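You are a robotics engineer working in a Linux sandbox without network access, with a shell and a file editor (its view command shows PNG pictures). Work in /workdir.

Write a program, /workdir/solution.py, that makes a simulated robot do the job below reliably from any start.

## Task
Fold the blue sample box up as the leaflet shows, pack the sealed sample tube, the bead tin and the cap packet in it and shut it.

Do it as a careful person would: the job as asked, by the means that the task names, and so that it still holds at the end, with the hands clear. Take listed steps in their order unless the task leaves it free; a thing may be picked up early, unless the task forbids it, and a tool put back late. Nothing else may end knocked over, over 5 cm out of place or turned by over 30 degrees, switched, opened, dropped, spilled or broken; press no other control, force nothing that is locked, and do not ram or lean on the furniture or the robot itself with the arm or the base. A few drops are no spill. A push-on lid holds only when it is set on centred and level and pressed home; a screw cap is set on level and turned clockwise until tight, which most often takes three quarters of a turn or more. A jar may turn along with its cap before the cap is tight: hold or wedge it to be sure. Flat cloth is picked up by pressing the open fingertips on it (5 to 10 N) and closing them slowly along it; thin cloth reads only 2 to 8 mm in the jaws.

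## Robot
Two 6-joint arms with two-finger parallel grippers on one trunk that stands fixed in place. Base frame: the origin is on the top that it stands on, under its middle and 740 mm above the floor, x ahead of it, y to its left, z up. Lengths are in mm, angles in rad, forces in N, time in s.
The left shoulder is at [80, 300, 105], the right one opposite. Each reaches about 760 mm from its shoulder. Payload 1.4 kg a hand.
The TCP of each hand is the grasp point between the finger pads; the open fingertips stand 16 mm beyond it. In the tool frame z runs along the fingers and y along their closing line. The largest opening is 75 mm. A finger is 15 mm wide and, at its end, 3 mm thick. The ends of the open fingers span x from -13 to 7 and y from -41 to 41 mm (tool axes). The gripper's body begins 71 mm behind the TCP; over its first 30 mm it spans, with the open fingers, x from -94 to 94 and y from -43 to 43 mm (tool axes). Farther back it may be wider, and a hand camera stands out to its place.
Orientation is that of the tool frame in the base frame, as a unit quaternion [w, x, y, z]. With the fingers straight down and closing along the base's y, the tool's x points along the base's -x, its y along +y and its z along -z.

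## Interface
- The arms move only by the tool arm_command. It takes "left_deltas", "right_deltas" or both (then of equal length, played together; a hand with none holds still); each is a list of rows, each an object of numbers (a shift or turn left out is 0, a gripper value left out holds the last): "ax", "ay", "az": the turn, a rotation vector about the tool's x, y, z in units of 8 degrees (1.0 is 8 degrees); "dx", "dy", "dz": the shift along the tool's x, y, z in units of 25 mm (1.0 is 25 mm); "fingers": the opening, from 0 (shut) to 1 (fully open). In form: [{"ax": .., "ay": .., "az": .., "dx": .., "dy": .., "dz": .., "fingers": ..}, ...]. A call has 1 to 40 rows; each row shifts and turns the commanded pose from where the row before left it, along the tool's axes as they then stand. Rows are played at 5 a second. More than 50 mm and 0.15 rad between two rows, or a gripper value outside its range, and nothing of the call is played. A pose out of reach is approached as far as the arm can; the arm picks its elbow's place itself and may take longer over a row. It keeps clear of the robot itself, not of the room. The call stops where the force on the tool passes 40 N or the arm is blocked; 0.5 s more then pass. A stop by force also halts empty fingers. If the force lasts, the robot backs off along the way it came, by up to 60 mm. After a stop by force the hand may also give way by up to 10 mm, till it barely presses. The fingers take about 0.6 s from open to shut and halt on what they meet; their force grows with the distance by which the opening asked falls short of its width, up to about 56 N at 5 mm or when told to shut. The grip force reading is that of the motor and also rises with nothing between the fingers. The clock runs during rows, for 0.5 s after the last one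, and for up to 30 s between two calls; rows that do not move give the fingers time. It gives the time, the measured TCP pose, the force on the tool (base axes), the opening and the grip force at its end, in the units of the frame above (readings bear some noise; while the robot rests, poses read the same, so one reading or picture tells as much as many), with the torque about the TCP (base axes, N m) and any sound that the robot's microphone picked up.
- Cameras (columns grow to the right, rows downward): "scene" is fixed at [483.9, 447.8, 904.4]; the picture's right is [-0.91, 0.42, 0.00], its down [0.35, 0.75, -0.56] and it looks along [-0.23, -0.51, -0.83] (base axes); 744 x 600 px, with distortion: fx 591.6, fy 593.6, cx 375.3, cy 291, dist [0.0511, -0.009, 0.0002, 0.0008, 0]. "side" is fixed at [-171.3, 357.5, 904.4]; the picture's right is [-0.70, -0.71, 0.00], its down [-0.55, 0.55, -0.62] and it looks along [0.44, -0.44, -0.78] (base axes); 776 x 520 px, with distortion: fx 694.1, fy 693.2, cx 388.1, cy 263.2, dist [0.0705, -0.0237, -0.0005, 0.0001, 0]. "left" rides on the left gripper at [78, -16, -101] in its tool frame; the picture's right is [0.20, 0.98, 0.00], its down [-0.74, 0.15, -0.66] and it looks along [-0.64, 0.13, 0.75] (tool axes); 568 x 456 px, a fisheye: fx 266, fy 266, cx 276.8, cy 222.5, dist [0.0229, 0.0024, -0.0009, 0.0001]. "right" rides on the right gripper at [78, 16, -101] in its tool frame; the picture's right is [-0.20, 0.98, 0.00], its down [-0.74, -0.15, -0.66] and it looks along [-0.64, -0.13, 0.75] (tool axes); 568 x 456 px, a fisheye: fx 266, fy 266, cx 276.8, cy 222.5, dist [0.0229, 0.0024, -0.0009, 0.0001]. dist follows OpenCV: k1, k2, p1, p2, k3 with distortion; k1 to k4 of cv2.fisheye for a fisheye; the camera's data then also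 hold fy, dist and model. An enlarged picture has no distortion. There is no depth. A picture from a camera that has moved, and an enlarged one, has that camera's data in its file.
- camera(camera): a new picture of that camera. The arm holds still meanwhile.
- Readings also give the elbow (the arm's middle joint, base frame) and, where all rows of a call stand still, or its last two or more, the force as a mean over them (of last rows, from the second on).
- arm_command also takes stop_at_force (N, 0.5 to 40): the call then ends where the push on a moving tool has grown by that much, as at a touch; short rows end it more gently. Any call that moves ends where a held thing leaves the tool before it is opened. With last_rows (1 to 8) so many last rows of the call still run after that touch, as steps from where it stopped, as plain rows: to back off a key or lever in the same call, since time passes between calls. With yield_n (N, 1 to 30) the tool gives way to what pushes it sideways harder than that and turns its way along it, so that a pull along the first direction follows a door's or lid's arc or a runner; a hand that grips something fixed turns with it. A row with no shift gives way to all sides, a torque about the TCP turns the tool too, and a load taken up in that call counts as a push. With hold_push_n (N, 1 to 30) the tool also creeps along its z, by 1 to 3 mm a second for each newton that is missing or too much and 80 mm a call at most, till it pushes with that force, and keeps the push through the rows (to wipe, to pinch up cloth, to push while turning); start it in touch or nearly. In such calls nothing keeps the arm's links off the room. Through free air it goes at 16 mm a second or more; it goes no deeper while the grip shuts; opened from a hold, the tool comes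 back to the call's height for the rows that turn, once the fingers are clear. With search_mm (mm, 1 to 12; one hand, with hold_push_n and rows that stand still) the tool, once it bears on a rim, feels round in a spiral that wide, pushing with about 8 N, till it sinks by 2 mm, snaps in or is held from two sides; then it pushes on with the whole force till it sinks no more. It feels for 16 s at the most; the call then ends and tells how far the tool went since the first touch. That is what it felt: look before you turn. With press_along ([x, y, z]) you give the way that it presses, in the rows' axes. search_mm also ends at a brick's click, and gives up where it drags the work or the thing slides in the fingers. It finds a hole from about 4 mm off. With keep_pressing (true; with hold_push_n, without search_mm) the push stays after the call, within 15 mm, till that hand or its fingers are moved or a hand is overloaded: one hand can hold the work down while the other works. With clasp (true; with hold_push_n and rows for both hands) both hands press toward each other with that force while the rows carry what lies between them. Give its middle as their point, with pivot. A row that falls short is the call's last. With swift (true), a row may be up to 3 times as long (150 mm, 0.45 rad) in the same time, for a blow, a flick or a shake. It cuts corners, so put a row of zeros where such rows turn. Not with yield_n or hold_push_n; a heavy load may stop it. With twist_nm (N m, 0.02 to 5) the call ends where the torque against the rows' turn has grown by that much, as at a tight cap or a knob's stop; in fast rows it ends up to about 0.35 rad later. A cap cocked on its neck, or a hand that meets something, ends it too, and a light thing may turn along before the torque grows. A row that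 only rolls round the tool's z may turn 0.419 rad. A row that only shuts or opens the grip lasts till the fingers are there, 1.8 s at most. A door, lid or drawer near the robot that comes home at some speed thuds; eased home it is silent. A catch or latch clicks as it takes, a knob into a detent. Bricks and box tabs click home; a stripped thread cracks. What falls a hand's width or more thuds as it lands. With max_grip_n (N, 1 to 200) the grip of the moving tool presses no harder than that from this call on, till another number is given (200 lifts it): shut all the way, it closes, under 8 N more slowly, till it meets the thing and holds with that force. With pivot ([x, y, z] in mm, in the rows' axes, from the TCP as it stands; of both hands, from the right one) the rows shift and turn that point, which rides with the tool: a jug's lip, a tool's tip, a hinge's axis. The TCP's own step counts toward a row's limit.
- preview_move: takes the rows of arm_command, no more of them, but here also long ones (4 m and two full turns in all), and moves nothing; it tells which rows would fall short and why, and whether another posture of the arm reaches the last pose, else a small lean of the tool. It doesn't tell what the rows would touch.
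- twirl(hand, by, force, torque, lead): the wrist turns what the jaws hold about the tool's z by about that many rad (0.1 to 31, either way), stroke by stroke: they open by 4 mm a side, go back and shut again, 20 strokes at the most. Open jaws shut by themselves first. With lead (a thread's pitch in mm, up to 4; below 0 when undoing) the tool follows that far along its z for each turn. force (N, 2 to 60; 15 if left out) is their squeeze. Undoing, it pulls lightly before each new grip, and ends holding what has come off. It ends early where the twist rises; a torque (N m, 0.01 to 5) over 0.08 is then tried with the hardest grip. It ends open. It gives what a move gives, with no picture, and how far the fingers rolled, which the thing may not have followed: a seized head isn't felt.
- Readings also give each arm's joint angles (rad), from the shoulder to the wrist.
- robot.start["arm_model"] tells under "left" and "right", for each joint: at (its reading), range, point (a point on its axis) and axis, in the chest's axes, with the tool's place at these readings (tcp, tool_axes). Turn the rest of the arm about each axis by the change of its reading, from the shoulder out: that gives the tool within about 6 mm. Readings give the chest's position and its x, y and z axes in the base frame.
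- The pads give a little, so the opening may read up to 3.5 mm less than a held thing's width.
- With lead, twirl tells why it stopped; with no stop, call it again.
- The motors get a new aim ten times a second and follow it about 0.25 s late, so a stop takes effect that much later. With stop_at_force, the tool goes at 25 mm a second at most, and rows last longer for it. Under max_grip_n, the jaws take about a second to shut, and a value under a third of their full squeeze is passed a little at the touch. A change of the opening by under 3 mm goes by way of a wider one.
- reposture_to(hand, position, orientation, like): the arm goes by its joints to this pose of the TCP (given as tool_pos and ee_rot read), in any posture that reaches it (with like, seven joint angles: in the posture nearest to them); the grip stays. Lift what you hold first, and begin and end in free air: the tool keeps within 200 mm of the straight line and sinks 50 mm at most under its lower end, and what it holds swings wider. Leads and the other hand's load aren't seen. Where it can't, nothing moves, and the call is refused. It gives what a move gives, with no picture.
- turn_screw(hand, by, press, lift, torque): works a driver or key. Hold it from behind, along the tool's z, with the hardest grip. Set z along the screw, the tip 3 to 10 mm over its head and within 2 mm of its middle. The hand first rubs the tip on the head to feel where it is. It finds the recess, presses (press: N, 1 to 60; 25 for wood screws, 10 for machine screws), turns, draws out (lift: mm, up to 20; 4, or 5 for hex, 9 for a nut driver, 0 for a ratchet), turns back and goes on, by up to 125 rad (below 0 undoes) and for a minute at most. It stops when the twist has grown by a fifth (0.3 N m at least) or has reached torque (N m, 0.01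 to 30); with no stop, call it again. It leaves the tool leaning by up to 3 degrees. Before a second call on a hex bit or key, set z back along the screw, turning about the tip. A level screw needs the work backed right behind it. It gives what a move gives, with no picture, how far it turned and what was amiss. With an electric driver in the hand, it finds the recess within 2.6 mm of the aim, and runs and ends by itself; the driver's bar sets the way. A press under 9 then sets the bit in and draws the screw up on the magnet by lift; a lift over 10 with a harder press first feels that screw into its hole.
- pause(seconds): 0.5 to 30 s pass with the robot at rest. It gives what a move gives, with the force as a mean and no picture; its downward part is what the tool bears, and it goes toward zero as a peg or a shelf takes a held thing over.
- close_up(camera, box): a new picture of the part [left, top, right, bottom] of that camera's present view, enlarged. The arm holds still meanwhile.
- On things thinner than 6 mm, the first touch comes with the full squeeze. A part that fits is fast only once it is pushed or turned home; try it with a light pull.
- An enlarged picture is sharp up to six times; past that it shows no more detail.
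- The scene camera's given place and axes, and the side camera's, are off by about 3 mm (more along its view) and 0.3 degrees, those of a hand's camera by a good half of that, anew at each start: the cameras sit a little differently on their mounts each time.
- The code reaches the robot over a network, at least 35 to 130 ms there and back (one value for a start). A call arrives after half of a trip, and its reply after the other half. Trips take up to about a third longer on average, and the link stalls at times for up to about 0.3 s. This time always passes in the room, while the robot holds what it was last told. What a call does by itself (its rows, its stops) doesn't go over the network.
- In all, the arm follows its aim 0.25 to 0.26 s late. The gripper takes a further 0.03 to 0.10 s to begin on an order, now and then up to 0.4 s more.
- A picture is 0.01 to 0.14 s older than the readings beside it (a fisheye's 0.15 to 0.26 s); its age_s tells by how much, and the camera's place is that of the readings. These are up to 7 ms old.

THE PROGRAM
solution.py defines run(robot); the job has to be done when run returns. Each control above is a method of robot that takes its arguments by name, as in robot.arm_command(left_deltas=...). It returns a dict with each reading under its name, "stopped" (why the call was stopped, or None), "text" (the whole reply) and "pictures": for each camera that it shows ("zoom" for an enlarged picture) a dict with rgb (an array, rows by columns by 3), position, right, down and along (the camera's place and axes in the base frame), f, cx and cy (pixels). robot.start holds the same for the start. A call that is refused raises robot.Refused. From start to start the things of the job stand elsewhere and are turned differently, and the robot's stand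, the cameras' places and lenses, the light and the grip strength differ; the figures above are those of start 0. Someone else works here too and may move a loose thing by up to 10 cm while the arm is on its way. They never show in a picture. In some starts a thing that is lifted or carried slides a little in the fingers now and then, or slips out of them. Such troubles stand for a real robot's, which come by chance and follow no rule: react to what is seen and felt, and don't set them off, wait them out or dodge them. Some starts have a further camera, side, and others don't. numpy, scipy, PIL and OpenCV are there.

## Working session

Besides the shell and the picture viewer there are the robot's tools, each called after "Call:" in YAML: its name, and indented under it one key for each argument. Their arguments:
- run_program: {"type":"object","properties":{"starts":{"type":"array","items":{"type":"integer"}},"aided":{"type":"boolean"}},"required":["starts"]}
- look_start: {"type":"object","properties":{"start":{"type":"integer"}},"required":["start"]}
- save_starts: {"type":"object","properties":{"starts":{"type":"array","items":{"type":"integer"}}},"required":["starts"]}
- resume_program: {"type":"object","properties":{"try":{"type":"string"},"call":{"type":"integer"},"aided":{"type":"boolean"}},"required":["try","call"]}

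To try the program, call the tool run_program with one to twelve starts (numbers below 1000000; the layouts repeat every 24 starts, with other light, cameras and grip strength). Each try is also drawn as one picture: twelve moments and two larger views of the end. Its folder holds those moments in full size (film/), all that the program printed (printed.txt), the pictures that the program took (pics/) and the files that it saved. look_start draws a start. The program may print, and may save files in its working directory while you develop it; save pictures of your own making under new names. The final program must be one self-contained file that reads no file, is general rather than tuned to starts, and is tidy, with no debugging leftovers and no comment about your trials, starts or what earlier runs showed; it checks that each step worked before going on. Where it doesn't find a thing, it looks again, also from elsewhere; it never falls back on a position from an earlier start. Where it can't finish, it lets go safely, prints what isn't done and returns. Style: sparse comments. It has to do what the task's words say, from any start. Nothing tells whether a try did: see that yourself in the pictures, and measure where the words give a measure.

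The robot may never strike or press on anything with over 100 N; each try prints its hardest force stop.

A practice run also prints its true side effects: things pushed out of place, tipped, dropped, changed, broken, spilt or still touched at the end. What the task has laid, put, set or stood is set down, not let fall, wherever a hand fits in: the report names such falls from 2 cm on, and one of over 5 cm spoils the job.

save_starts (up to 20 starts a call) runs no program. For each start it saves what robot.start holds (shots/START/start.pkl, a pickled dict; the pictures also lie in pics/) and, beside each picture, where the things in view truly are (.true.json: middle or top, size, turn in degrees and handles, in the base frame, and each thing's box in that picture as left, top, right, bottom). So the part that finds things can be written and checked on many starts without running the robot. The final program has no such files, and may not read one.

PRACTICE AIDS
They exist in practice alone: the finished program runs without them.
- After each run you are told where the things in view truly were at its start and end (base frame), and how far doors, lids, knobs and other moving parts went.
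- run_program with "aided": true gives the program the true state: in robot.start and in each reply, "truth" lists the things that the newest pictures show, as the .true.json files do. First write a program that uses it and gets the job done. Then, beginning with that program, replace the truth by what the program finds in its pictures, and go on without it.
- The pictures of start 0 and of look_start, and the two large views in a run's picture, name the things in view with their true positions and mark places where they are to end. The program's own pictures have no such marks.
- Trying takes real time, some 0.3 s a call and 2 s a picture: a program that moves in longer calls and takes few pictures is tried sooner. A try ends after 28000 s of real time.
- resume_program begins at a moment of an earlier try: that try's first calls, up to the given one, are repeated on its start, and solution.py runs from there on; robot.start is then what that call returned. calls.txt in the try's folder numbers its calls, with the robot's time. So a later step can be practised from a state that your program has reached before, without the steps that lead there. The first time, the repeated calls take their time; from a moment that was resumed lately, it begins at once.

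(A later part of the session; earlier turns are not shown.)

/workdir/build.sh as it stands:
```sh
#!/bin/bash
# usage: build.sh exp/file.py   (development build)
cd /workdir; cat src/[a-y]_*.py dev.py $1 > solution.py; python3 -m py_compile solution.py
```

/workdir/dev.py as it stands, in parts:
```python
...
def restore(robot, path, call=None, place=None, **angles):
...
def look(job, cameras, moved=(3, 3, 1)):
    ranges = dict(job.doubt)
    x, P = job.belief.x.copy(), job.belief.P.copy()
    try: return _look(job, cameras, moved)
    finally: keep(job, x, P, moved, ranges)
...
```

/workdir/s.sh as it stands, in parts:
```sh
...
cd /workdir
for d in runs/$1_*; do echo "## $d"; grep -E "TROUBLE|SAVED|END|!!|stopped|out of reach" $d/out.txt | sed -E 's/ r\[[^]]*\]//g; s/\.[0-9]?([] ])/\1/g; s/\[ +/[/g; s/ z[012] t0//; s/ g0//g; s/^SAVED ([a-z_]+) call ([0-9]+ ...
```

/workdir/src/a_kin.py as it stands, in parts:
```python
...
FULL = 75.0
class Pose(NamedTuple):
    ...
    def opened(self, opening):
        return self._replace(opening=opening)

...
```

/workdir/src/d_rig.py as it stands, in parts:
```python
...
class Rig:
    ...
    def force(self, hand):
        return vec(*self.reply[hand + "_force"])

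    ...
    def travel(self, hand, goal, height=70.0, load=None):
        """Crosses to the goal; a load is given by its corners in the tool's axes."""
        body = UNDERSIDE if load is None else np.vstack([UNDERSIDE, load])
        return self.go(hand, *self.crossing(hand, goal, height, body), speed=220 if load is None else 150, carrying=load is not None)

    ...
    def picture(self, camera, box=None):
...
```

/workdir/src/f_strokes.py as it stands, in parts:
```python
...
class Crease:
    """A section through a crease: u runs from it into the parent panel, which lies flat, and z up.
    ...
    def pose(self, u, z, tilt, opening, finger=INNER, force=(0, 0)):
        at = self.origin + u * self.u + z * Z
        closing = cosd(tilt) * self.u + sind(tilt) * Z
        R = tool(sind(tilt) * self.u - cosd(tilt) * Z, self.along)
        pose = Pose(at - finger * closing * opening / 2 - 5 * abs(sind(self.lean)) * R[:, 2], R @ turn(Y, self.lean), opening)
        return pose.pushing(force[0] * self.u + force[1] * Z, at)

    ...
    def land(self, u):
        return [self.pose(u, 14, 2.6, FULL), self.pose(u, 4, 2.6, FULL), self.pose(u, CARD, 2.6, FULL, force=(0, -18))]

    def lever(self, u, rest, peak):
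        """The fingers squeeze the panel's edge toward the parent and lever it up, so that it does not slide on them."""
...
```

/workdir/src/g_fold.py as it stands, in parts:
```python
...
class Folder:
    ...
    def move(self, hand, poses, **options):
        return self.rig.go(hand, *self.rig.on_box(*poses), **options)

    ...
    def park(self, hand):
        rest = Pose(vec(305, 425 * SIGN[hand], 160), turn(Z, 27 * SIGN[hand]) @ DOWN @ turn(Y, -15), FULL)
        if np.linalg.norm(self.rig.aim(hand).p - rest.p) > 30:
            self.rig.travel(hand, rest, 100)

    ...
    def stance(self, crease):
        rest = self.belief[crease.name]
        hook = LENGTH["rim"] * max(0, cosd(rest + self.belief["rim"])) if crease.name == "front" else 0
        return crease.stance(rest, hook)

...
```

```bash
cd /workdir && sed -n '/===== raise_wings/,$p' runs/068_start14/out.txt | sed -E 's/^[0-9.]+ //; s/\[ +/[/g' | grep -E "stroke:(1466|1472|1478)|station|TROUBLE" | cut -c1-170 | tail -n +13 | head -30; echo; for s in 9 1; do echo start $s; sed -n '/===== raise_wings/,/===== raise_back/p' runs/068_start$s/out.txt | sed -E 's/^[0-9.]+ //; s/\[ +/[/g' | grep -E "stroke:(1466|1472|1478)|station|TROUBLE" | cut -c1-150; done
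```

```text
#259 stroke:1478 |r [-43. 180.3 -3.6] d[6.2 -5.7 -10.3] r[-0.9 -0.7 0.1] F[-3 -2 34] o19.8 g0 box 289 -82 176 z2 t0 wing-=151  
station ['wing+', 0, 1] 29.7s [310.3 -137.   179.4] margin 0.11 crowd 0
#276 stroke:1466 |r [94.1 183.8 -2.6] d[14.4 -2.2 -4. ] r[0.7 -3. 0.1] F[2 3 20] o73.3 g0  
#277 stroke:1472 |r [58.3 190.1 -0.1] d[-6.7 4.1 -17.8] r[2.8 1.6 -1.2] F[3 0 8] o0.0 g38 box 308 -141 179 z2 t0  
#282 stroke:1466 |r [95.7 183.8 -2.5] d[16. -2.2 -3.9] r[0.5 -3.4 0.3] F[1 2 18] o74.5 g0  
#283 stroke:1472 |r [60.4 190.2 -0.4] d[-4.4 4.2 -16.7] r[2.7 1.4 -1. ] F[5 -1 9] o0.0 g0 box 309 -143 179 z2 t0 wing+=2  
#288 stroke:1466 |r [93.3 183.8 -2.9] d[13.5 -2.2 -4.3] r[0.2 -2.6 0.1] F[0 1 16] o74.7 g0  
#289 stroke:1472 |r [57.7 187.2 -0.9] d[-6.9 1.2 -18.2] r[2.3 1.6 -1.8] F[4 -3 10] o0.0 g2 box 311 -141 179 z2 t0 wing+=4  
#294 stroke:1466 |r [96. 183. -2.6] d[16.3 -3. -4. ] r[0.6 -3.1 0.1] F[1 3 18] o74.9 g0  
#295 stroke:1472 |r [60.7 187.7 -1. ] d[-3.6 1.7 -17.8] r[1.9 1.3 -1.7] F[4 -2 9] o0.0 g21 box 313 -142 180 z2 t0  
#300 stroke:1466 |r [94.7 183.6 -3.3] d[14.9 -2.4 -4.7] r[0.3 -3. 0.1] F[1 2 18] o75.0 g0  
#301 stroke:1472 |r [59.7 188.9 -1.2] d[-4.6 2.9 -18.2] r[2.7 1.6 -1.2] F[3 -1 10] o0.0 g0 box 319 -144 -179 z2 t0  
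#306 stroke:1466 |r [91.6 182.8 -2. ] d[11.9 -3.2 -3.4] r[0.1 -2.7 0.4] F[1 3 20] o74.6 g0  
#307 stroke:1472 |r [62.4 187.7 0.9] d[-2. 1.7 -16.2] r[2.1 0.5 -1.1] F[5 -2 7] o5.0 g0 box 330 -144 -177 z2 t0 wing+=15  
#312 stroke:1466 |r [94.7 182.1 -2. ] d[15.8 -3.9 -3.4] r[0.5 -3.5 0.1] F[1 4 20] o74.6 g0  
#313 stroke:1472 |r [83.9 185.5 4.8] d[15.7 -0.5 -7.7] r[0.5 -3.6 0.1] F[-1 -1 12] o27.4 g0 box 337 -141 -175 z2 t0  
#319 stroke:1466 |r [91.6 181.9 -1.8] d[12.7 -4.1 -3.2] r[-0.2 -2.5 0.1] F[1 1 20] o75.0 g0  
#320 stroke:1472 |r [83.6 183.2 7.5] d[16.1 -2.8 -5.4] r[0.2 -4.3 0.2] F[0 0 14] o38.0 g3 box 343 -136 -171 z2 t0 wing+=41  
TROUBLE raise_wings the panel wing+ does not stay up
station ['wing+', 0, 1] 27.0s [309.4 -156.3  179.8] margin 0.14 crowd 0
#340 stroke:1466 |r [93.9 184.7 -2.8] d[15.7 -1.3 -4.2] r[0.3 -3. -0.1] F[2 2 20] o72.8 g0  
#341 stroke:1472 |r [85. 184.7 6.3] d[16.1 -1.3 -4.2] r[0.9 -3.3 0.3] F[0 2 18] o41.2 g5 box 310 -157 -180 z2 t0 wing+=46  
#347 stroke:1466 |r [95.4 185.1 -2. ] d[17.2 -0.9 -3.4] r[0.8 -3.7 0. ] F[1 4 18] o74.6 g0  
#348 stroke:1472 |r [86.8 186.2 5. ] d[18.4 0.2 -6.1] r[1.2 -4.3 0.3] F[1 1 12] o37.4 g5 box 315 -153 -177 z2 t0 wing+=36  
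#354 stroke:1466 |r [92.2 184.6 -2.7] d[14.3 -1.4 -4.1] r[0.2 -2.8 -0.1] F[1 1 18] o74.9 g0  
#355 stroke:1472 |r [84.6 184.3 3.7] d[15.7 -1.7 -6. ] r[0.4 -3.4 0.2] F[-1 3 23] o43.7 g7 wing+=48  
#361 stroke:1466 |r [91.1 183.5 -3.1] d[13.7 -2.5 -4.5] r[0.4 -2.5 -0.1] F[1 2 21] o74.9 g0  
#362 stroke:1472 |r [82.7 183.9 3.4] d[13.9 -2.1 -5.6] r[0.2 -2.4 -0. ] F[0 2 25] o46.3 g7 box 326 -145 -173 z2 t0 wing+=50  
#368 stroke:1466 |r [91.4 181. -4.6] d[14.2 -5. -6. ] r[-0.3 -2.6 -0. ] F[2 4 22] o74.9 g0  
#369 stroke:1472 |r [82.3 181.8 2.6] d[12.8 -4.2 -5.1] r[-0.6 -2.1 0. ] F[-1 1 21] o47.9 g7 box 327 -142 -172 z2 t0 wing+=49  

start 9
station ['wing+', 0, 1] 0.1s [319.3 -135.6 -180.5] margin 0.13 crowd 4
#202 stroke:1466 |r [92.8 190.2 -1.7] d[13.1 4.2 -3.1] r[1.9 -2.8 -0.1] F[2 2 24] o74.2 g0  
#203 stroke:1472 |r [56.9 193.6 1.6] d[-8.1 7.6 -16.1] r[3.6 2.1 -2. ] F[-1 0 15] o0.0 g0 box 316 -139 179 z2 t0  
#208 stroke:1466 |r [92.6 189.8 -2.4] d[12.8 3.8 -3.8] r[1.9 -2.9 -0.1] F[2 1 24] o74.4 g0  
#209 stroke:1472 |r [55.5 193.3 1.2] d[-9.1 7.3 -16. ] r[3.3 1.9 -2.1] F[-1 -1 14] o0.0 g0 box 313 -140 178 z2 t0 wing+=5  
#214 stroke:1466 |r [91.5 192.3 -2.6] d[11.8 6.3 -4. ] r[2.2 -2.4 -0.2] F[2 1 21] o74.4 g0  
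#215 stroke:1472 |r [71.2 192.2 12.7] d[6.4 6.2 -3.6] r[2.1 -1.4 0.2] F[-5 2 29] o49.7 g5 wing+=67  
#216 stroke:1472 |r [69.3 192.2 13.1] d[5.2 6.2 -3.5] r[2.1 -1.7 0.2] F[-3 3 27] o48.2 g5 wing+=70  
#222 stroke:1466 |r [88.3 191.1 -1.3] d[11.2 5.1 -2.7] r[2.1 -2.9 -0.2] F[0 1 20] o74.6 g0  
#223 stroke:1472 |r [80.1 190.2 -2.2] d[10.1 4.2 -5. ] r[1.7 -2.3 -0.4] F[-1 0 26] o53.5 g4 wing+=47  
#224 stroke:1472 |r [72. 190.6 -0.6] d[3.3 4.6 -5.2] r[2. -1. -0.8] F[-2 -2 20] o37.9 g4 wing+=78  
#230 stroke:1466 |r [88. 191.7 -1. ] d[10.9 5.7 -2.4] r[2.2 -2.9 -0.4] F[1 1 21] o74.9 g0  
#231 stroke:1478 |r [57.7 191.8 4.3] d[8.5 5.8 -2.4] r[2.3 -2.4 -0.6] F[-1 2 28] o20.4 g1 box 312 -140 178 z2 t0 wing+=133  
#237 stroke:1466 |r [90. 190.5 -2.3] d[12.8 4.5 -3.7] r[2.2 -2.8 -0.2] F[1 1 20] o74.6 g0  
#238 stroke:1478 |r [55.5 190.9 3.7] d[6.3 4.9 -3. ] r[2. -2. -0.8] F[-2 1 25] o19.9 g0 wing+=136  
#244 stroke:1466 |r [89.4 191.2 -0.8] d[12.2 5.2 -2.2] r[2.7 -2.8 -0.3] F[0 1 17] o74.6 g0  
#245 stroke:1478 |r [58.6 191.9 4.2] d[9.4 5.9 -2.5] r[2.3 -2.6 -0.3] F[0 2 28] o19.9 g0 box 311 -140 178 z2 t0 wing+=132  
#251 stroke:1466 |r [90. 191.8 -1.3] d[12.8 5.8 -2.7] r[2.5 -2.9 -0.1] F[0 2 20] o74.9 g0  
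#252 stroke:1478 |r [56.8 192. 3.9] d[7.6 6. -2.8] r[2.7 -2.1 -0.5] F[-1 1 30] o20.4 g1 box 311 -140 178 z2 t0 wing+=135  
TROUBLE raise_wings the panel wing+ does not stay up
station ['wing+', 0, 1] 0.1s [312.8 -131.5 -179.6] margin 0.13 crowd 4
#266 stroke:1466 |r [85.6 183.9 -2.1] d[8.5 -2.1 -3.5] r[0.1 -1.9 0.3] F[2 3 20] o74.9 g0  
#267 stroke:1478 |r [65.1 184.6 1.4] d[0. 0. 0.] r[0. 0. 0.] F[-1 2 10] o58.3 g0 box 315 -137 -179 z2 t0  ['stopped in row 2 (right hand): the force o
TROUBLE raise_wings stopped in row 2 (right hand): the force on the tool passed its limit at 40 N (the readings are from after the stop); the commande
station ['wing+', 0, 1] 0.1s [312.  -131.5 -179.4] margin 0.13 crowd 4
#278 stroke:1466 |r [87.1 188.7 -2. ] d[9.9 2.7 -3.4] r[0.8 -2.2 0.2] F[2 2 22] o74.9 g0  
#279 stroke:1478 |r [52.6 188.8 3.8] d[3.4 2.8 -2.8] r[0.6 -1. -0.4] F[-1 2 27] o19.9 g0 wing+=146  
station ['wing-', 0, 1] 0.0s [312.  -131.4 -179.3] margin 0.40 crowd 4
#288 stroke:1466 |r [-77.9 186.9 -3.1] d[1.8 0.9 -4.5] r[0.4 -0.6 0.1] F[-3 -2 23] o74.4 g0  
#289 stroke:1472 |r [-59.7 187.6 5.1] d[5.3 1.6 -12.7] r[0.1 -1.3 -0.5] F[-6 1 17] o42.2 g7 box 312 -134 179 z2 t0 wing-=60  
#295 stroke:1466 |r [-77. 185.4 -2.8] d[0.1 -0.6 -4.2] r[0.1 -0.4 0.1] F[5 0 24] o74.4 g0  
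#296 stroke:1472 |r [-62.8 186.3 -0.8] d[7.1 0.3 -6.4] r[0.2 -1.9 -0.1] F[-2 -2 23] o45.6 g2 wing-=75  
#302 stroke:1466 |r [-76.9 184.8 -3.9] d[0.2 -1.2 -5.3] r[-0.2 -0.3 -0.3] F[1 -3 19] o74.6 g0  
#303 stroke:1478 |r [-42.5 187.4 -5.2] d[6.6 1.4 -11.9] r[-0.1 -1.4 -0.2] F[-1 -2 31] o19.2 g0 box 301 -131 177 z2 t0 wing-=153  
station ['flap', 0, 1] 0.1s [295.7 -126.5 -182.8] margin 0.21 crowd 0
#311 stroke:1466 |r [0.7 246.9 -1.1] d[0.7 5. -2.5] r[1.4 -0.4 0. ] F[-3 -1 23] o74.4 g0  
#312 stroke:1472 |r [0.1 235.3 13.5] d[0.1 8.8 -3.6] r[3.1 0.1 -0. ] F[-2 4 19] o41.5 g6 box 299 -129 177 z2 t0 flap=55  
#318 stroke:1466 |r [-1.1 246. -1.2] d[-1.1 4. -2.6] r[1.2 -0.2 0. ] F[-3 -1 21] o74.6 g0  
#319 stroke:1472 |r [1.2 236.9 2. ] d[1.2 4. -4. ] r[1.4 -0.7 0.1] F[-2 0 28] o55.4 g12 box 297 -107 177 z2 t0 flap=45  
#320 stroke:1472 |r [1.4 234.3 3.3] d[1.4 3. -4.3] r[1. -0.5 -0.1] F[-2 0 25] o49.2 g5 flap=61  
#321 stroke:1472 |r [1. 227.6 3. ] d[1. -2. -5.8] r[-0.4 -0.5 -0.5] F[-3 -2 24] o32.2 g2 flap=93  
start 1
station ['wing+', 0, 1] 0.2s [285.1 210.8  14.4] margin 0.30 crowd 7
#195 stroke:1466 |l [81.2 186.9 -2.1] d[1.4 0.9 -3.5] r[0.2 0.1 -0.2] F[-4 2 24] o72.8 g0  
#196 stroke:1472 |l [45.3 185.8 -3.4] d[-19.6 -0.2 -21.1] r[1.4 5.5 -0.5] F[0 2 18] o0.0 g39 box 294 209 14 z2 t0 wing+=4  
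#201 stroke:1466 |l [80.6 186.5 -2.4] d[0.9 0.5 -3.8] r[-0.1 0.4 -0.4] F[-5 3 23] o74.4 g0  
#202 stroke:1472 |l [61.8 189.7 4.8] d[-2.5 3.7 -12.2] r[1.6 1.1 0.1] F[6 0 13] o35.4 g4 box 286 204 17 z2 t0 wing+=48  
#207 stroke:1466 |l [78.1 186.3 -1.8] d[1. 0.3 -3.2] r[-0.1 -0.2 -0.6] F[-5 0 23] o74.6 g0  
#208 stroke:1472 |l [63.8 185.7 -0.8] d[-5.9 -0.3 -7. ] r[0.1 1.9 -0.5] F[0 1 24] o45.5 g2 box 284 201 18 z2 t0 wing+=76  
#214 stroke:1466 |l [78.7 186.9 -2.7] d[1.5 0.9 -4.1] r[0.2 -0. -0.5] F[-4 2 22] o74.6 g0  
#215 stroke:1478 |l [49.8 187.7 -2.1] d[0.6 1.7 -8.8] r[0.6 0.1 -0.5] F[3 1 27] o20.3 g0 box 288 201 18 z2 t0 wing+=146  
station ['wing-', 0, -1] 42.7s [298.6 167.4   0.1] margin 0.13 crowd 0
#232 stroke:1466 |l [-85.1 185.7 -2.6] d[-5.4 -0.3 -4. ] r[-0.1 1.5 -0.2] F[5 1 24] o74.1 g0  
#233 stroke:1472 |l [-49.8 189.6 1.2] d[15.2 3.6 -16.5] r[1.4 -2.8 2. ] F[2 -1 15] o0.5 g0 box 297 169 1 z2 t0 wing-=4  
#238 stroke:1466 |l [-85.3 185.6 -2.6] d[-5.5 -0.4 -3.9] r[0. 1.7 -0.2] F[2 1 22] o74.9 g0  
#239 stroke:1472 |l [-71.3 187.7 12.4] d[-6.9 1.7 -4.7] r[0.5 2.3 -0.1] F[-2 2 17] o41.3 g2 box 299 166 0 z2 t0 wing-=58  
#245 stroke:1466 |l [-83.6 185.7 -3.5] d[-6.4 -0.3 -4.9] r[-0.3 1.9 0. ] F[0 0 23] o74.9 g0  
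#246 stroke:1472 |l [-70.8 186. 0.1] d[-1. -0. -6.2] r[-0.4 0.8 0.4] F[2 0 22] o48.1 g4 box 308 162 -4 z2 t0 wing-=75  
#252 stroke:1466 |l [-82.7 185.8 -3.5] d[-5.6 -0.2 -4.9] r[-0.1 1.7 -0.1] F[0 1 21] o73.3 g0  
#253 stroke:1478 |l [-52.7 187.5 3.1] d[-3.5 1.5 -3.6] r[0.5 1.6 0.4] F[-1 2 27] o20.3 g0 box 306 162 -4 z2 t0 wing-=150  
station ['flap', 0, -1] 0.0s [303.  162.4  -3.8] margin 0.34 crowd 0
#261 stroke:1466 |l [0.1 244.5 -1.4] d[0.1 2.5 -2.8] r[0.7 0.3 -0.1] F[2 -4 25] o74.6 g0  
#262 stroke:1472 |l [0.8 243.9 0.8] d[0. 0. 0.] r[0. 0. 0.] F[2 -1 6] o71.5 g0 box 306 163 -4 z2 t0  ['stopped in row 1 (left hand): the force on the 
TROUBLE raise_flap stopped in row 1 (left hand): the force on the tool passed its limit at 40 N (the readings are from after the stop); the commanded 
station ['flap', 0, -1] 0.1s [302.9 162.6  -3.7] margin 0.34 crowd 0
#273 stroke:1466 |l [0.5 245.3 -0.9] d[0.5 3.4 -2.3] r[0.9 0. -0.1] F[2 0 21] o74.6 g0  
#274 stroke:1472 |l [-0.1 235.1 12.9] d[-0.1 8.6 -4.3] r[2.7 0.3 0.3] F[2 6 19] o40.8 g6 box 306 157 -4 z2 t0 flap=54  
#280 stroke:1466 |l [1. 246.7 -1.5] d[1. 4.8 -2.9] r[1.2 0.1 -0.5] F[2 1 20] o74.6 g0  
#281 stroke:1472 |l [-2.3 232.1 1.4] d[-2.3 -0.6 -5.2] r[-0.1 0.8 0.4] F[3 -1 24] o43.4 g3 flap=70  
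#287 stroke:1466 |l [1.4 246.4 -0.9] d[1.4 4.4 -2.3] r[1. -0.2 -0.1] F[2 1 21] o74.9 g0  
#288 stroke:1478 |l [0.4 226.7 9. ] d[0.4 5.4 -2.4] r[1.8 0.1 0.1] F[2 1 24] o36.4 g0 box 300 136 -4 z2 t0 flap=100  
```

```bash
cd /workdir && for s in 14 9 1; do echo start $s; sed -n '/===== raise_sides/,/===== turn_ears/p' runs/068_start$s/out.txt | sed -E 's/^[0-9.]+ //; s/\[ +/[/g' | grep -E "stroke:(1466|1472|1478)|station|TROUBLE" | grep -A2 station | grep -v "^--" | cut -c1-140; done
cat > exp/w1.py <<'EOF'
def run(robot):
    job = restore(robot, "068_start14/roll_front"); rig = job.rig; hand = job.near
    job.park(job.far)
    crease = Crease("wing-", 0, 1)
    job.travel(hand, crease.pose(job.stance(crease), 55, 0, FULL))
    job.look((hand,))
    u = job.stance(crease)
    above, *down = crease.land(u)
    job.move(hand, [above])
    job.move(hand, down, speed=60)
    crease.press = np.clip(18 + 26 - rig.force(hand)[2], 12, 30)
    poses = crease.lever(u, 0, 155)[0]
    job.move(hand, [p.opened(0) for p in poses[:4]], max_grip_n=12)
    rig.picture(hand)
    for p in poses[4:10]:
        job.move(hand, [p.opened(0)], max_grip_n=12)
    rig.picture(hand)
EOF
./build.sh exp/w1.py
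```

```text
start 14
station ['side+', 0, 1] 0.2s [201.4 -185.1   -2.5] margin 0.17 crowd 0
#27 stroke:1466 |r [93.3 -0. -0.5] d[1.1 0. -1.9] r[-0.4 -0.3 0.1] F[-5 2 25] o74.5 g0  
#28 stroke:1472 |r [63.8 -1.5 2.1] d[-15.7 -1.5 -16.9] r[1.1 4.7 -0.5] F[-5 4 19] o0.0 g45 box 211 -186 -2 z2 t0 side+=2  
station ['side+', 0, -1] 51.0s [269.4 -161.3  175.2] margin 0.16 crowd 0
#74 stroke:1466 |r [78.3 3.1 -1.2] d[4.7 3.1 -2.6] r[0.4 -1.3 -0.1] F[-1 -2 25] o74.9 g0  
#75 stroke:1478 |r [56.5 4.4 5.9] d[8.9 4.4 -1.5] r[0.5 -2.9 0.2] F[1 -2 23] o25.5 g6 box 266 -162 176 z2 t0 side+=142 hind+=-16 fore+=-16  
station ['side-', 0, 1] 0.1s [267.7 -162.6  175.1] margin 0.25 crowd 0
#83 stroke:1466 |r [-93.5 2.6 -2.9] d[-1.2 2.6 -4.3] r[0.5 0.2 -0.3] F[-1 -4 26] o74.2 g0  
#84 stroke:1472 |r [-74.9 4.7 7.4] d[4.7 4.7 -11.6] r[0.3 -1.3 -0.7] F[0 -1 23] o38.8 g0 box 271 -163 175 z2 t0 side-=16  
start 9
station ['side-', 0, 1] 0.2s [267.2 -187.8 -176.2] margin 0.40 crowd 3
#27 stroke:1466 |r [-92.8 0.3 -0.7] d[-0.5 0.3 -2.1] r[0.5 -0.1 -0. ] F[5 -2 26] o74.4 g0  
#28 stroke:1472 |r [-72.2 2.4 7.4] d[7.3 2.4 -11.6] r[0.1 -1.8 -0.3] F[1 -1 22] o35.8 g0 box 271 -195 -176 z2 t0 side-=19  
station ['side+', -40, -1] 0.1s [267.9 -188.1 -176.1] margin 0.11 crowd 4
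#50 stroke:1466 |r [97.4 -38.1 -1.3] d[5.2 1.9 -2.7] r[0.6 -1.4 0. ] F[0 -1 22] o74.6 g0  
#51 stroke:1472 |r [74.5 -39.3 10.6] d[-5.1 0.7 -8.4] r[-0.7 1. 1.8] F[-3 -3 27] o34.8 g0 box 269 -196 -176 z2 t0 side+=14  
start 1
station ['side+', 0, -1] 0.2s [241.9 208.1  14.3] margin 0.27 crowd 12
#27 stroke:1466 |l [93.7 -0.3 -0.1] d[1.4 -0.3 -1.5] r[0.4 -0.3 -0.1] F[-3 -2 24] o74.6 g0  
#28 stroke:1472 |l [72.3 3.6 8.1] d[-7.3 3.6 -10.9] r[0.3 2.2 0.3] F[-1 -2 21] o38.7 g0 box 247 209 14 z2 t0 side+=18  
station ['side-', 0, 1] 33.2s [297.2 196.6   0.5] margin 0.15 crowd 5
#64 stroke:1466 |l [-98.4 1.3 -1.7] d[-6.1 1.3 -3.1] r[0.2 1.2 -0.1] F[0 -2 22] o74.9 g0  
#65 stroke:1472 |l [-77.7 0.2 11. ] d[1.9 0.2 -8. ] r[-0.5 -0.2 -1.1] F[-1 -1 19] o36.9 g0 box 298 197 0 z2 t0 side-=18  
```

Call:
resume_program:
  try: "068_start14"
  call: 221
  aided: true

```text
start 14: the program ran to its end; ended at 452 s after 15 calls; force stops 2, the hardest at 45 N; side effects: sample box lid is still touched; picture: runs/069_start14/film.png
truly, at the start (base frame, mm): blue sample box middle [201.0, -184.0, 2.0], turned -2.0 degrees; sealed sample tube middle [368.0, 276.0, 21.0], turned -70.0 degrees; blue sample box inside top [201.0, -182.0, 3.0], turned -2.0 degrees; bead tin middle [263.0, 282.0, 18.0], turned -70.0 degrees; cap packet middle [292.0, 203.0, 18.0], turned -66.0 degrees; sample board middle [320.0, 258.0, 7.0], turned -70.0 degrees; blue sample box right front ear middle [300.0, -281.0, 2.0], turned to -0.0 degrees (shut 90.0, open 0.0); blue sample box right side middle [304.0, -188.0, 2.0], turned to 0.0 degrees (shut 90.0, open 0.0); blue sample box wall top middle [197.0, -299.0, 2.0], turned to -0.0 degrees (shut 90.0, open 0.0); blue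 sample box front wall middle [198.0, -274.0, 2.0], turned to -0.0 degrees (shut 90.0, open 0.0); blue sample box inner wall middle [196.0, -324.0, 2.0], turned to 0.0 degrees (shut 90.0, open 0.0); blue sample box right back ear middle [308.0, -98.0, 2.0], turned to 0.0 degrees (shut 90.0, open 0.0); blue sample box back wall middle [205.0, -93.0, 2.0], turned to -0.0 degrees (shut 90.0, open 0.0); green wiping cloth middle [292.0, -568.0, 19.0], its own corners [[317.0, -637.0, 1.0], [380.0, -557.0, 19.0], [342.0, -530.0, 19.0], [229.0, -650.0, 1.0]], 28% lying open; blue sample box lid flap middle [212.0, 73.0, 2.0], turned to 0.0 degrees (shut 90.0, open 0.0); blue sample box right lid wing middle [302.0, -9.0, 2.0], turned to 0.0 degrees (shut 90.0, open 0.0)
truly, at the end (base frame, mm): blue sample box middle [302.0, -85.0, 2.0], turned 180.0 degrees; sealed sample tube middle [368.0, 276.0, 21.0], turned -70.0 degrees; blue sample box inside top [302.0, -86.0, 3.0], turned 180.0 degrees; bead tin middle [263.0, 282.0, 18.0], turned -70.0 degrees; cap packet middle [292.0, 203.0, 18.0], turned -66.0 degrees; blue sample box left lid wing middle [395.0, -264.0, 2.0], turned to 1.2 degrees (shut 90.0, open 0.0); blue sample box lid middle [302.0, -261.0, 1.0], turned to 0.1 degrees (shut 90.0, open 0.0); blue sample box lid flap middle [301.0, -342.0, 2.0], turned to 0.2 degrees (shut 90.0, open 0.0); blue sample box back wall middle [302.0, -175.0, 2.0], turned to -0.1 degrees (shut 90.0, open 0.0); blue sample box left back ear middle [360.0, -150.0, 24.0], turned to 92.3 degrees (shut 90.0, open 0.0); blue sample box right lid wing middle [208.0, -263.0, 2.0], turned to 0.2 degrees (shut 90.0, open 0.0); blue sample box right back ear middle [244.0, -151.0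, 24.0], turned to 87.6 degrees (shut 90.0, open 0.0); blue sample box left side middle [384.0, -85.0, 23.0], turned to 88.6 degrees (shut 90.0, open 0.0); sample board middle [320.0, 258.0, 7.0], turned -70.0 degrees; blue sample box right side middle [220.0, -84.0, 23.0], turned to 88.6 degrees (shut 90.0, open 0.0); blue sample box left front ear middle [358.0, -19.0, 24.0], turned to 89.5 degrees (shut 90.0, open 0.0)
truly, parts that move: blue sample box right front ear turns from 90 (shut) to 0 (open) degrees: -0 at the start, -19.9 to 146.2 on the way, 89.5 at the end; blue sample box right side turns from 90 (shut) to 0 (open) degrees: 0 at the start, 0 to 143.2 on the way, 88.6 at the end; blue sample box wall top turns from 90 (shut) to 0 (open) degrees: -0 at the start, -0.1 to 123.4 on the way, 82.6 at the end; blue sample box front wall turns from 90 (shut) to 0 (open) degrees: -0 at the start, -0.2 to 96.8 on the way, 89.3 at the end; blue sample box inner wall turns from 90 (shut) to 0 (open) degrees: 0 at the start, 0 to 98.9 on the way, 96.4 at the end; blue sample box right back ear turns from 90 (shut) to 0 (open) degrees: 0 at the start, -19.9 to 158 on the way, 87.6 at the end; blue sample box back wall turns from 90 (shut) to 0 (open) degrees: -0 at the start, -0.3 to 0.3 on the way, -0.1 at the end; blue sample box lid flap turns from 90 (shut) to 0 (open) degrees: 0 at the start, 0 to 0.2 on the way, 0.2 at the end
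```

```bash
cd /workdir && sed -E 's/^[0-9.]+ //; s/\[ +/[/g' runs/069_start14/out.txt | cut -c1-170; ls runs/069_start14/pics
```

```text
#223 park:1206 |l [-1.3 -509.5 161.5] d[0.9 0.6 1.5] r[-0.3 0.1 -0. ] F[0 0 1] o74.5 g0  
#224 run:1917 |r [-81.2 186.1 56.8] d[-1.4 0.1 1.8] r[0.2 0.1 -0.4] F[-1 0 -1] o74.8 g0  
   seen ri 0.84 bare 0.01 [300.  -85.4 179.6]  !hind+ 93(88)
#226 run:1921 |r [-81.4 187.1 13.6] d[-1.6 1.1 1.3] r[0.4 0.2 -0.4] F[1 0 0] o74.8 g0  
#227 run:1922 |r [-81.8 185.5 -2.8] d[-2.1 -0.5 -4.2] r[0. 0.1 -0.5] F[4 -1 20] o74.4 g0  
#228 run:1925 |r [-76.1 186.6 -4.7] d[-0.3 0.6 -6.2] r[0. -0.2 -0.5] F[0 -4 27] o64.3 g7 box 302 -85 180 z2 t0  
#230 run:1928 |r [-75.4 186.6 -4.5] d[0.4 0.6 -6.8] r[0.2 -0.5 -0.5] F[-3 -3 26] o63.9 g10 wing-=3  
#231 run:1928 |r [-75.1 186.4 -4.1] d[0.7 0.4 -7.3] r[0. -0.7 -0.4] F[-3 -1 27] o63.8 g10 wing-=5  
#232 run:1928 |r [-75.3 186.3 -3. ] d[0.4 0.3 -7. ] r[0.1 -0.5 -0.5] F[-4 -2 28] o63.6 g9 wing-=8  
#233 run:1928 |r [-74.6 185.9 -2.3] d[1. -0.1 -7.3] r[0.3 -0.7 -0.3] F[-3 -2 27] o63.5 g9 wing-=11  
#234 run:1928 |r [-74.2 186.3 -1.6] d[1.3 0.3 -7.4] r[0.1 -0.6 -0.5] F[-4 -2 27] o63.2 g7 wing-=14  
#235 run:1928 |r [-69.6 186.8 -1.4] d[5.7 0.8 -8. ] r[0.4 -1.2 -0.5] F[1 -3 25] o53.5 g0 wing-=1  
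263_right.json
263_right.png
268_right.json
268_right.png
275_right.json
275_right.png
```

```bash
cd /workdir && python3 -c "
import cv2
a=cv2.imread('runs/069_start14/pics/268_right.png'); b=cv2.imread('runs/069_start14/pics/275_right.png')
import numpy as np
cv2.imwrite('tmp/v.png', np.vstack([cv2.resize(x[150:330,130:430],None,fx=3,fy=3,interpolation=cv2.INTER_CUBIC) for x in (a,b)]))"
```

```text
(no output)
```

View /workdir/tmp/v.png

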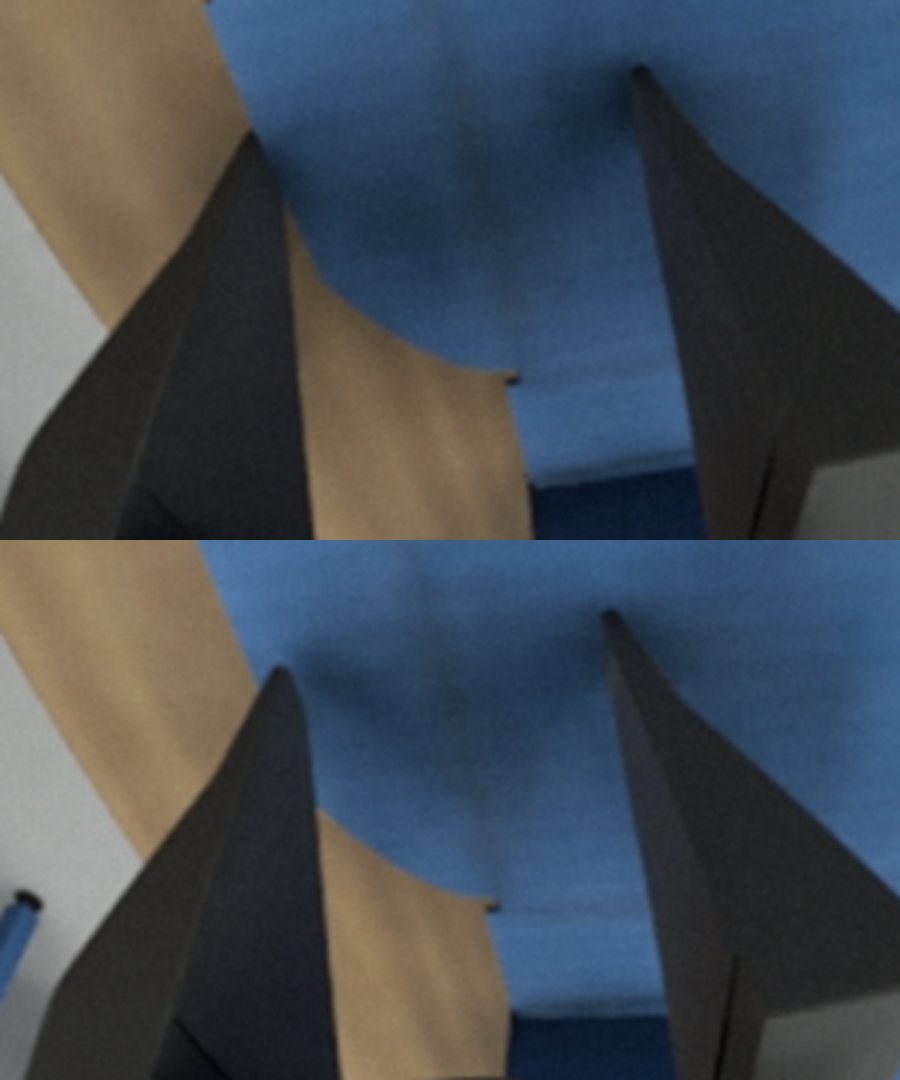

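```bash
cd /workdir && for s in 9 14; do echo start $s; sed -n '/===== curl_front/,/===== roll_front/p' runs/068_start$s/out.txt | sed -E 's/^[0-9.]+ //; s/\[ +/[/g; s/\(the readings.*//' | grep -E "curl_front|stroke:(1472|1478)|station|TROUBLE|scan|hold_down:149" | grep -v TROUBLE | cut -c1-230; done
```

```text
start 9
===== curl_front
station ['rim', 15, -1] 0.1s [319.9 -140.  -180.3] margin 0.28 crowd 5
#124 stroke:1472 |r [21.7 -118.3 8.7] d[6.7 0.6 -7.2] r[0. -1.4 -0. ] F[-1 -1 27] o64.6 g7 box 324 -144 180 z2 t0 inner=20 rim=24  
   scan rim -6..48 -> 14 true 8
station [('front', 1, 0)] 0.1s [322.1 -137.5 -180. ] margin 0.54 crowd 5
#132 hold_down:1490 |r [9.4 28.3 0.1] d[9.4 3.3 -7. ] r[0.7 -1.6 -0.1] F[0 1 24] o30.0 g0 box 324 -144 180 z1 t0  
#133 curl_front:1541 |l [10.8 -156.2 63.9] d[1.8 -0.9 1.3] r[-0. 0.2 -0. ] F[0 0 1] o45.1 g0  
#135 curl_front:1544 |l [10.3 -155.2 19. ] d[1.3 0.1 1.4] r[0.2 0. 0.1] F[0 0 1] o45.1 g0  
#136 curl_front:1545 |l [10.5 -146.7 18. ] d[0. 0. 0.] r[0. 0. 0.] F[-1 1 0] o45.1 g0 box 324 -142 -180 z2 t0  ['stopped in row 3 (left hand): the force on the tool passed its limit at 40 N 
   scan front 0..60 -> 0 true 0 rim 0..94 -> 13 true 8
station [('front', 1, 0)] 0.1s [319.7 -137.2 -180.1] margin 0.54 crowd 5
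#150 hold_down:1490 |r [6.7 31.1 -0.3] d[6.7 6.1 -7.4] r[1.8 -1.4 -0.2] F[1 1 24] o30.0 g0 box 322 -143 180 z1 t0  
#151 curl_front:1541 |l [9.2 -153. 65.7] d[0.2 2.2 3.1] r[-0.2 0.3 -0. ] F[0 1 0] o45.1 g0 box 322 -142 180 z1 t0  
#153 curl_front:1544 |l [8.3 -154. 21.2] d[-0.7 1.2 3.6] r[-0.1 0.4 0. ] F[0 0 1] o45.1 g0  
#154 curl_front:1545 |l [7.5 -123.3 17. ] d[0. 0. 0.] r[0. 0. 0.] F[0 0 1] o44.9 g0 box 322 -141 180 z2 t0 inner=9 rim=12 front=3  ['stopped in row 5 (left hand): the force on the tool passed its limit at 40 N 
   scan front 0..60 -> 0 true 0 rim 0..94 -> 16 true 9
station [('front', 1, 0)] 0.1s [318.1 -136.  -180.6] margin 0.54 crowd 4
#168 hold_down:1490 |r [5.7 29.3 -0.3] d[5.7 4.3 -7.4] r[1.4 -1.6 -0.3] F[1 2 24] o30.2 g0 box 320 -141 179 z1 t0  
#169 curl_front:1541 |l [10.1 -153.9 65.6] d[1.1 1.4 3. ] r[0.4 -0.4 -0.2] F[2 -1 0] o44.6 g0  
#171 curl_front:1544 |l [10.5 -153.5 19.2] d[1.5 1.8 1.7] r[0.5 -0.3 -0.3] F[2 -1 1] o44.6 g0  
#172 curl_front:1545 |l [10.4 -25.4 63.9] d[1.4 3.7 3.7] r[1.1 -0.4 -0.4] F[-1 -2 12] o44.2 g0 inner=18 rim=48 front=99 fore+=132 fore-=130 side+=73 side-=72  
#173 curl_front:1546 |l [9. -53.1 57.9] d[0. 22.9 22. ] r[7.3 -1. -0.7] F[-1 0 17] o43.7 g0 inner=14 rim=96 front=64 fore+=101 fore-=102 side+=89 side-=89  
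#175 curl_front:1548 |l [8.3 -129.6 103.4] d[-0.7 0.6 1.1] r[0.4 -0.5 -0. ] F[0 0 0] o44.6 g0 inner=8 rim=54 side+=83 side-=81 front=38 fore+=83 fore-=82  
   scan front 0..60 -> 36 true 38 rim 0..94 -> 61 true 54
SAVED curl_front call 181 box 321 -140 180 z2 t0 hind-=92 inner=8 hind+=92 rim=54 front=38 side-=81 fore+=83 side+=83 fore-=82 
start 14
===== curl_front
station ['rim', 15, -1] 0.1s [297.8 -71.3 179.5] margin 0.18 crowd 1
#165 stroke:1472 |r [17.6 -120.6 5.1] d[2.6 -1.7 -10.8] r[-0.3 -1.2 -0.5] F[0 -2 25] o53.1 g5 box 301 -72 180 z2 t0 inner=14 rim=24 fore-=76 side-=81  
   scan rim -6..48 -> 7 true 7
#172 stroke:1472 |r [19.1 -117.2 4.4] d[4.1 2.3 -9.2] r[0.3 -1.8 0. ] F[-1 -1 26] o62.5 g10 box 301 -88 180 z2 t0 inner=15 rim=27  
   scan rim 1..48 -> 12 true 10
station [('front', 1, 0)] 0.2s [299.2 -87.6 179.4] margin 0.49 crowd 1
#180 hold_down:1490 |r [8.2 31.8 -1.3] d[8.2 6.8 -8.4] r[1.5 -2. -0.3] F[1 1 22] o29.7 g0 box 300 -88 180 z1 t0  
#181 curl_front:1541 |l [-21.2 -156. 59.6] d[-1.2 -0.7 -2.9] r[0.2 0. -0.1] F[-1 0 0] o44.8 g0  
#183 curl_front:1544 |l [-19.9 -154.3 17.3] d[0.1 1. -0.2] r[0.5 -0.2 -0.4] F[0 -1 3] o44.7 g0 box 301 -88 180 z1 t0  
#184 curl_front:1545 |l [-20.7 -147.8 17.4] d[0. 0. 0.] r[0. 0. 0.] F[0 0 2] o44.8 g0 box 301 -86 180 z2 t0  ['stopped in row 3 (left hand): the force on the tool passed its limit at 40 N 
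   scan front 0..60 -> 3 true 0 rim 0..94 -> 7 true 10
station [('front', 1, 0)] 0.1s [299.7 -85.8 179.5] margin 0.50 crowd 1
#198 hold_down:1490 |r [7.4 31. -2.3] d[7.3 6. -9.5] r[1.9 -1.9 -0.3] F[1 2 24] o29.7 g0 box 300 -86 180 z1 t0  
#199 curl_front:1541 |l [-21.7 -156.5 64.5] d[-1.7 -1.3 1.9] r[-0.2 0.3 0.3] F[0 0 1] o45.0 g0  
#201 curl_front:1544 |l [-21.1 -156.3 19.1] d[-1.1 -1. 1.5] r[-0.2 0.2 0.1] F[1 0 0] o45.0 g0  
#202 curl_front:1545 |l [-18.4 -28.3 63.7] d[1.6 0.9 3.4] r[1.1 -0.2 -0.5] F[-1 -5 18] o44.5 g0 inner=12 rim=53 front=97 fore-=120 fore+=122  
#203 curl_front:1546 |l [-18.8 -79.3 31.9] d[1.2 -3.3 -4. ] r[-0.4 -0.1 -0.1] F[0 -2 3] o45.1 g0 inner=8 front=3 rim=123 fore-=83 fore+=83 side-=83 side+=84  
#205 curl_front:1548 |l [-21.2 -131.1 101.1] d[-1.2 -0.9 -1.2] r[-0.1 0.2 0.1] F[0 1 -1] o45.0 g0 inner=4 rim=69 front=16  
   scan front 0..60 -> 18 true 16 rim 0..94 -> 70 true 69
SAVED curl_front call 209 box 301 -85 180 z2 t0 hind-=92 hind+=88 inner=4 rim=69 fore-=83 front=16 side-=82 side+=82 fore+=83 
```

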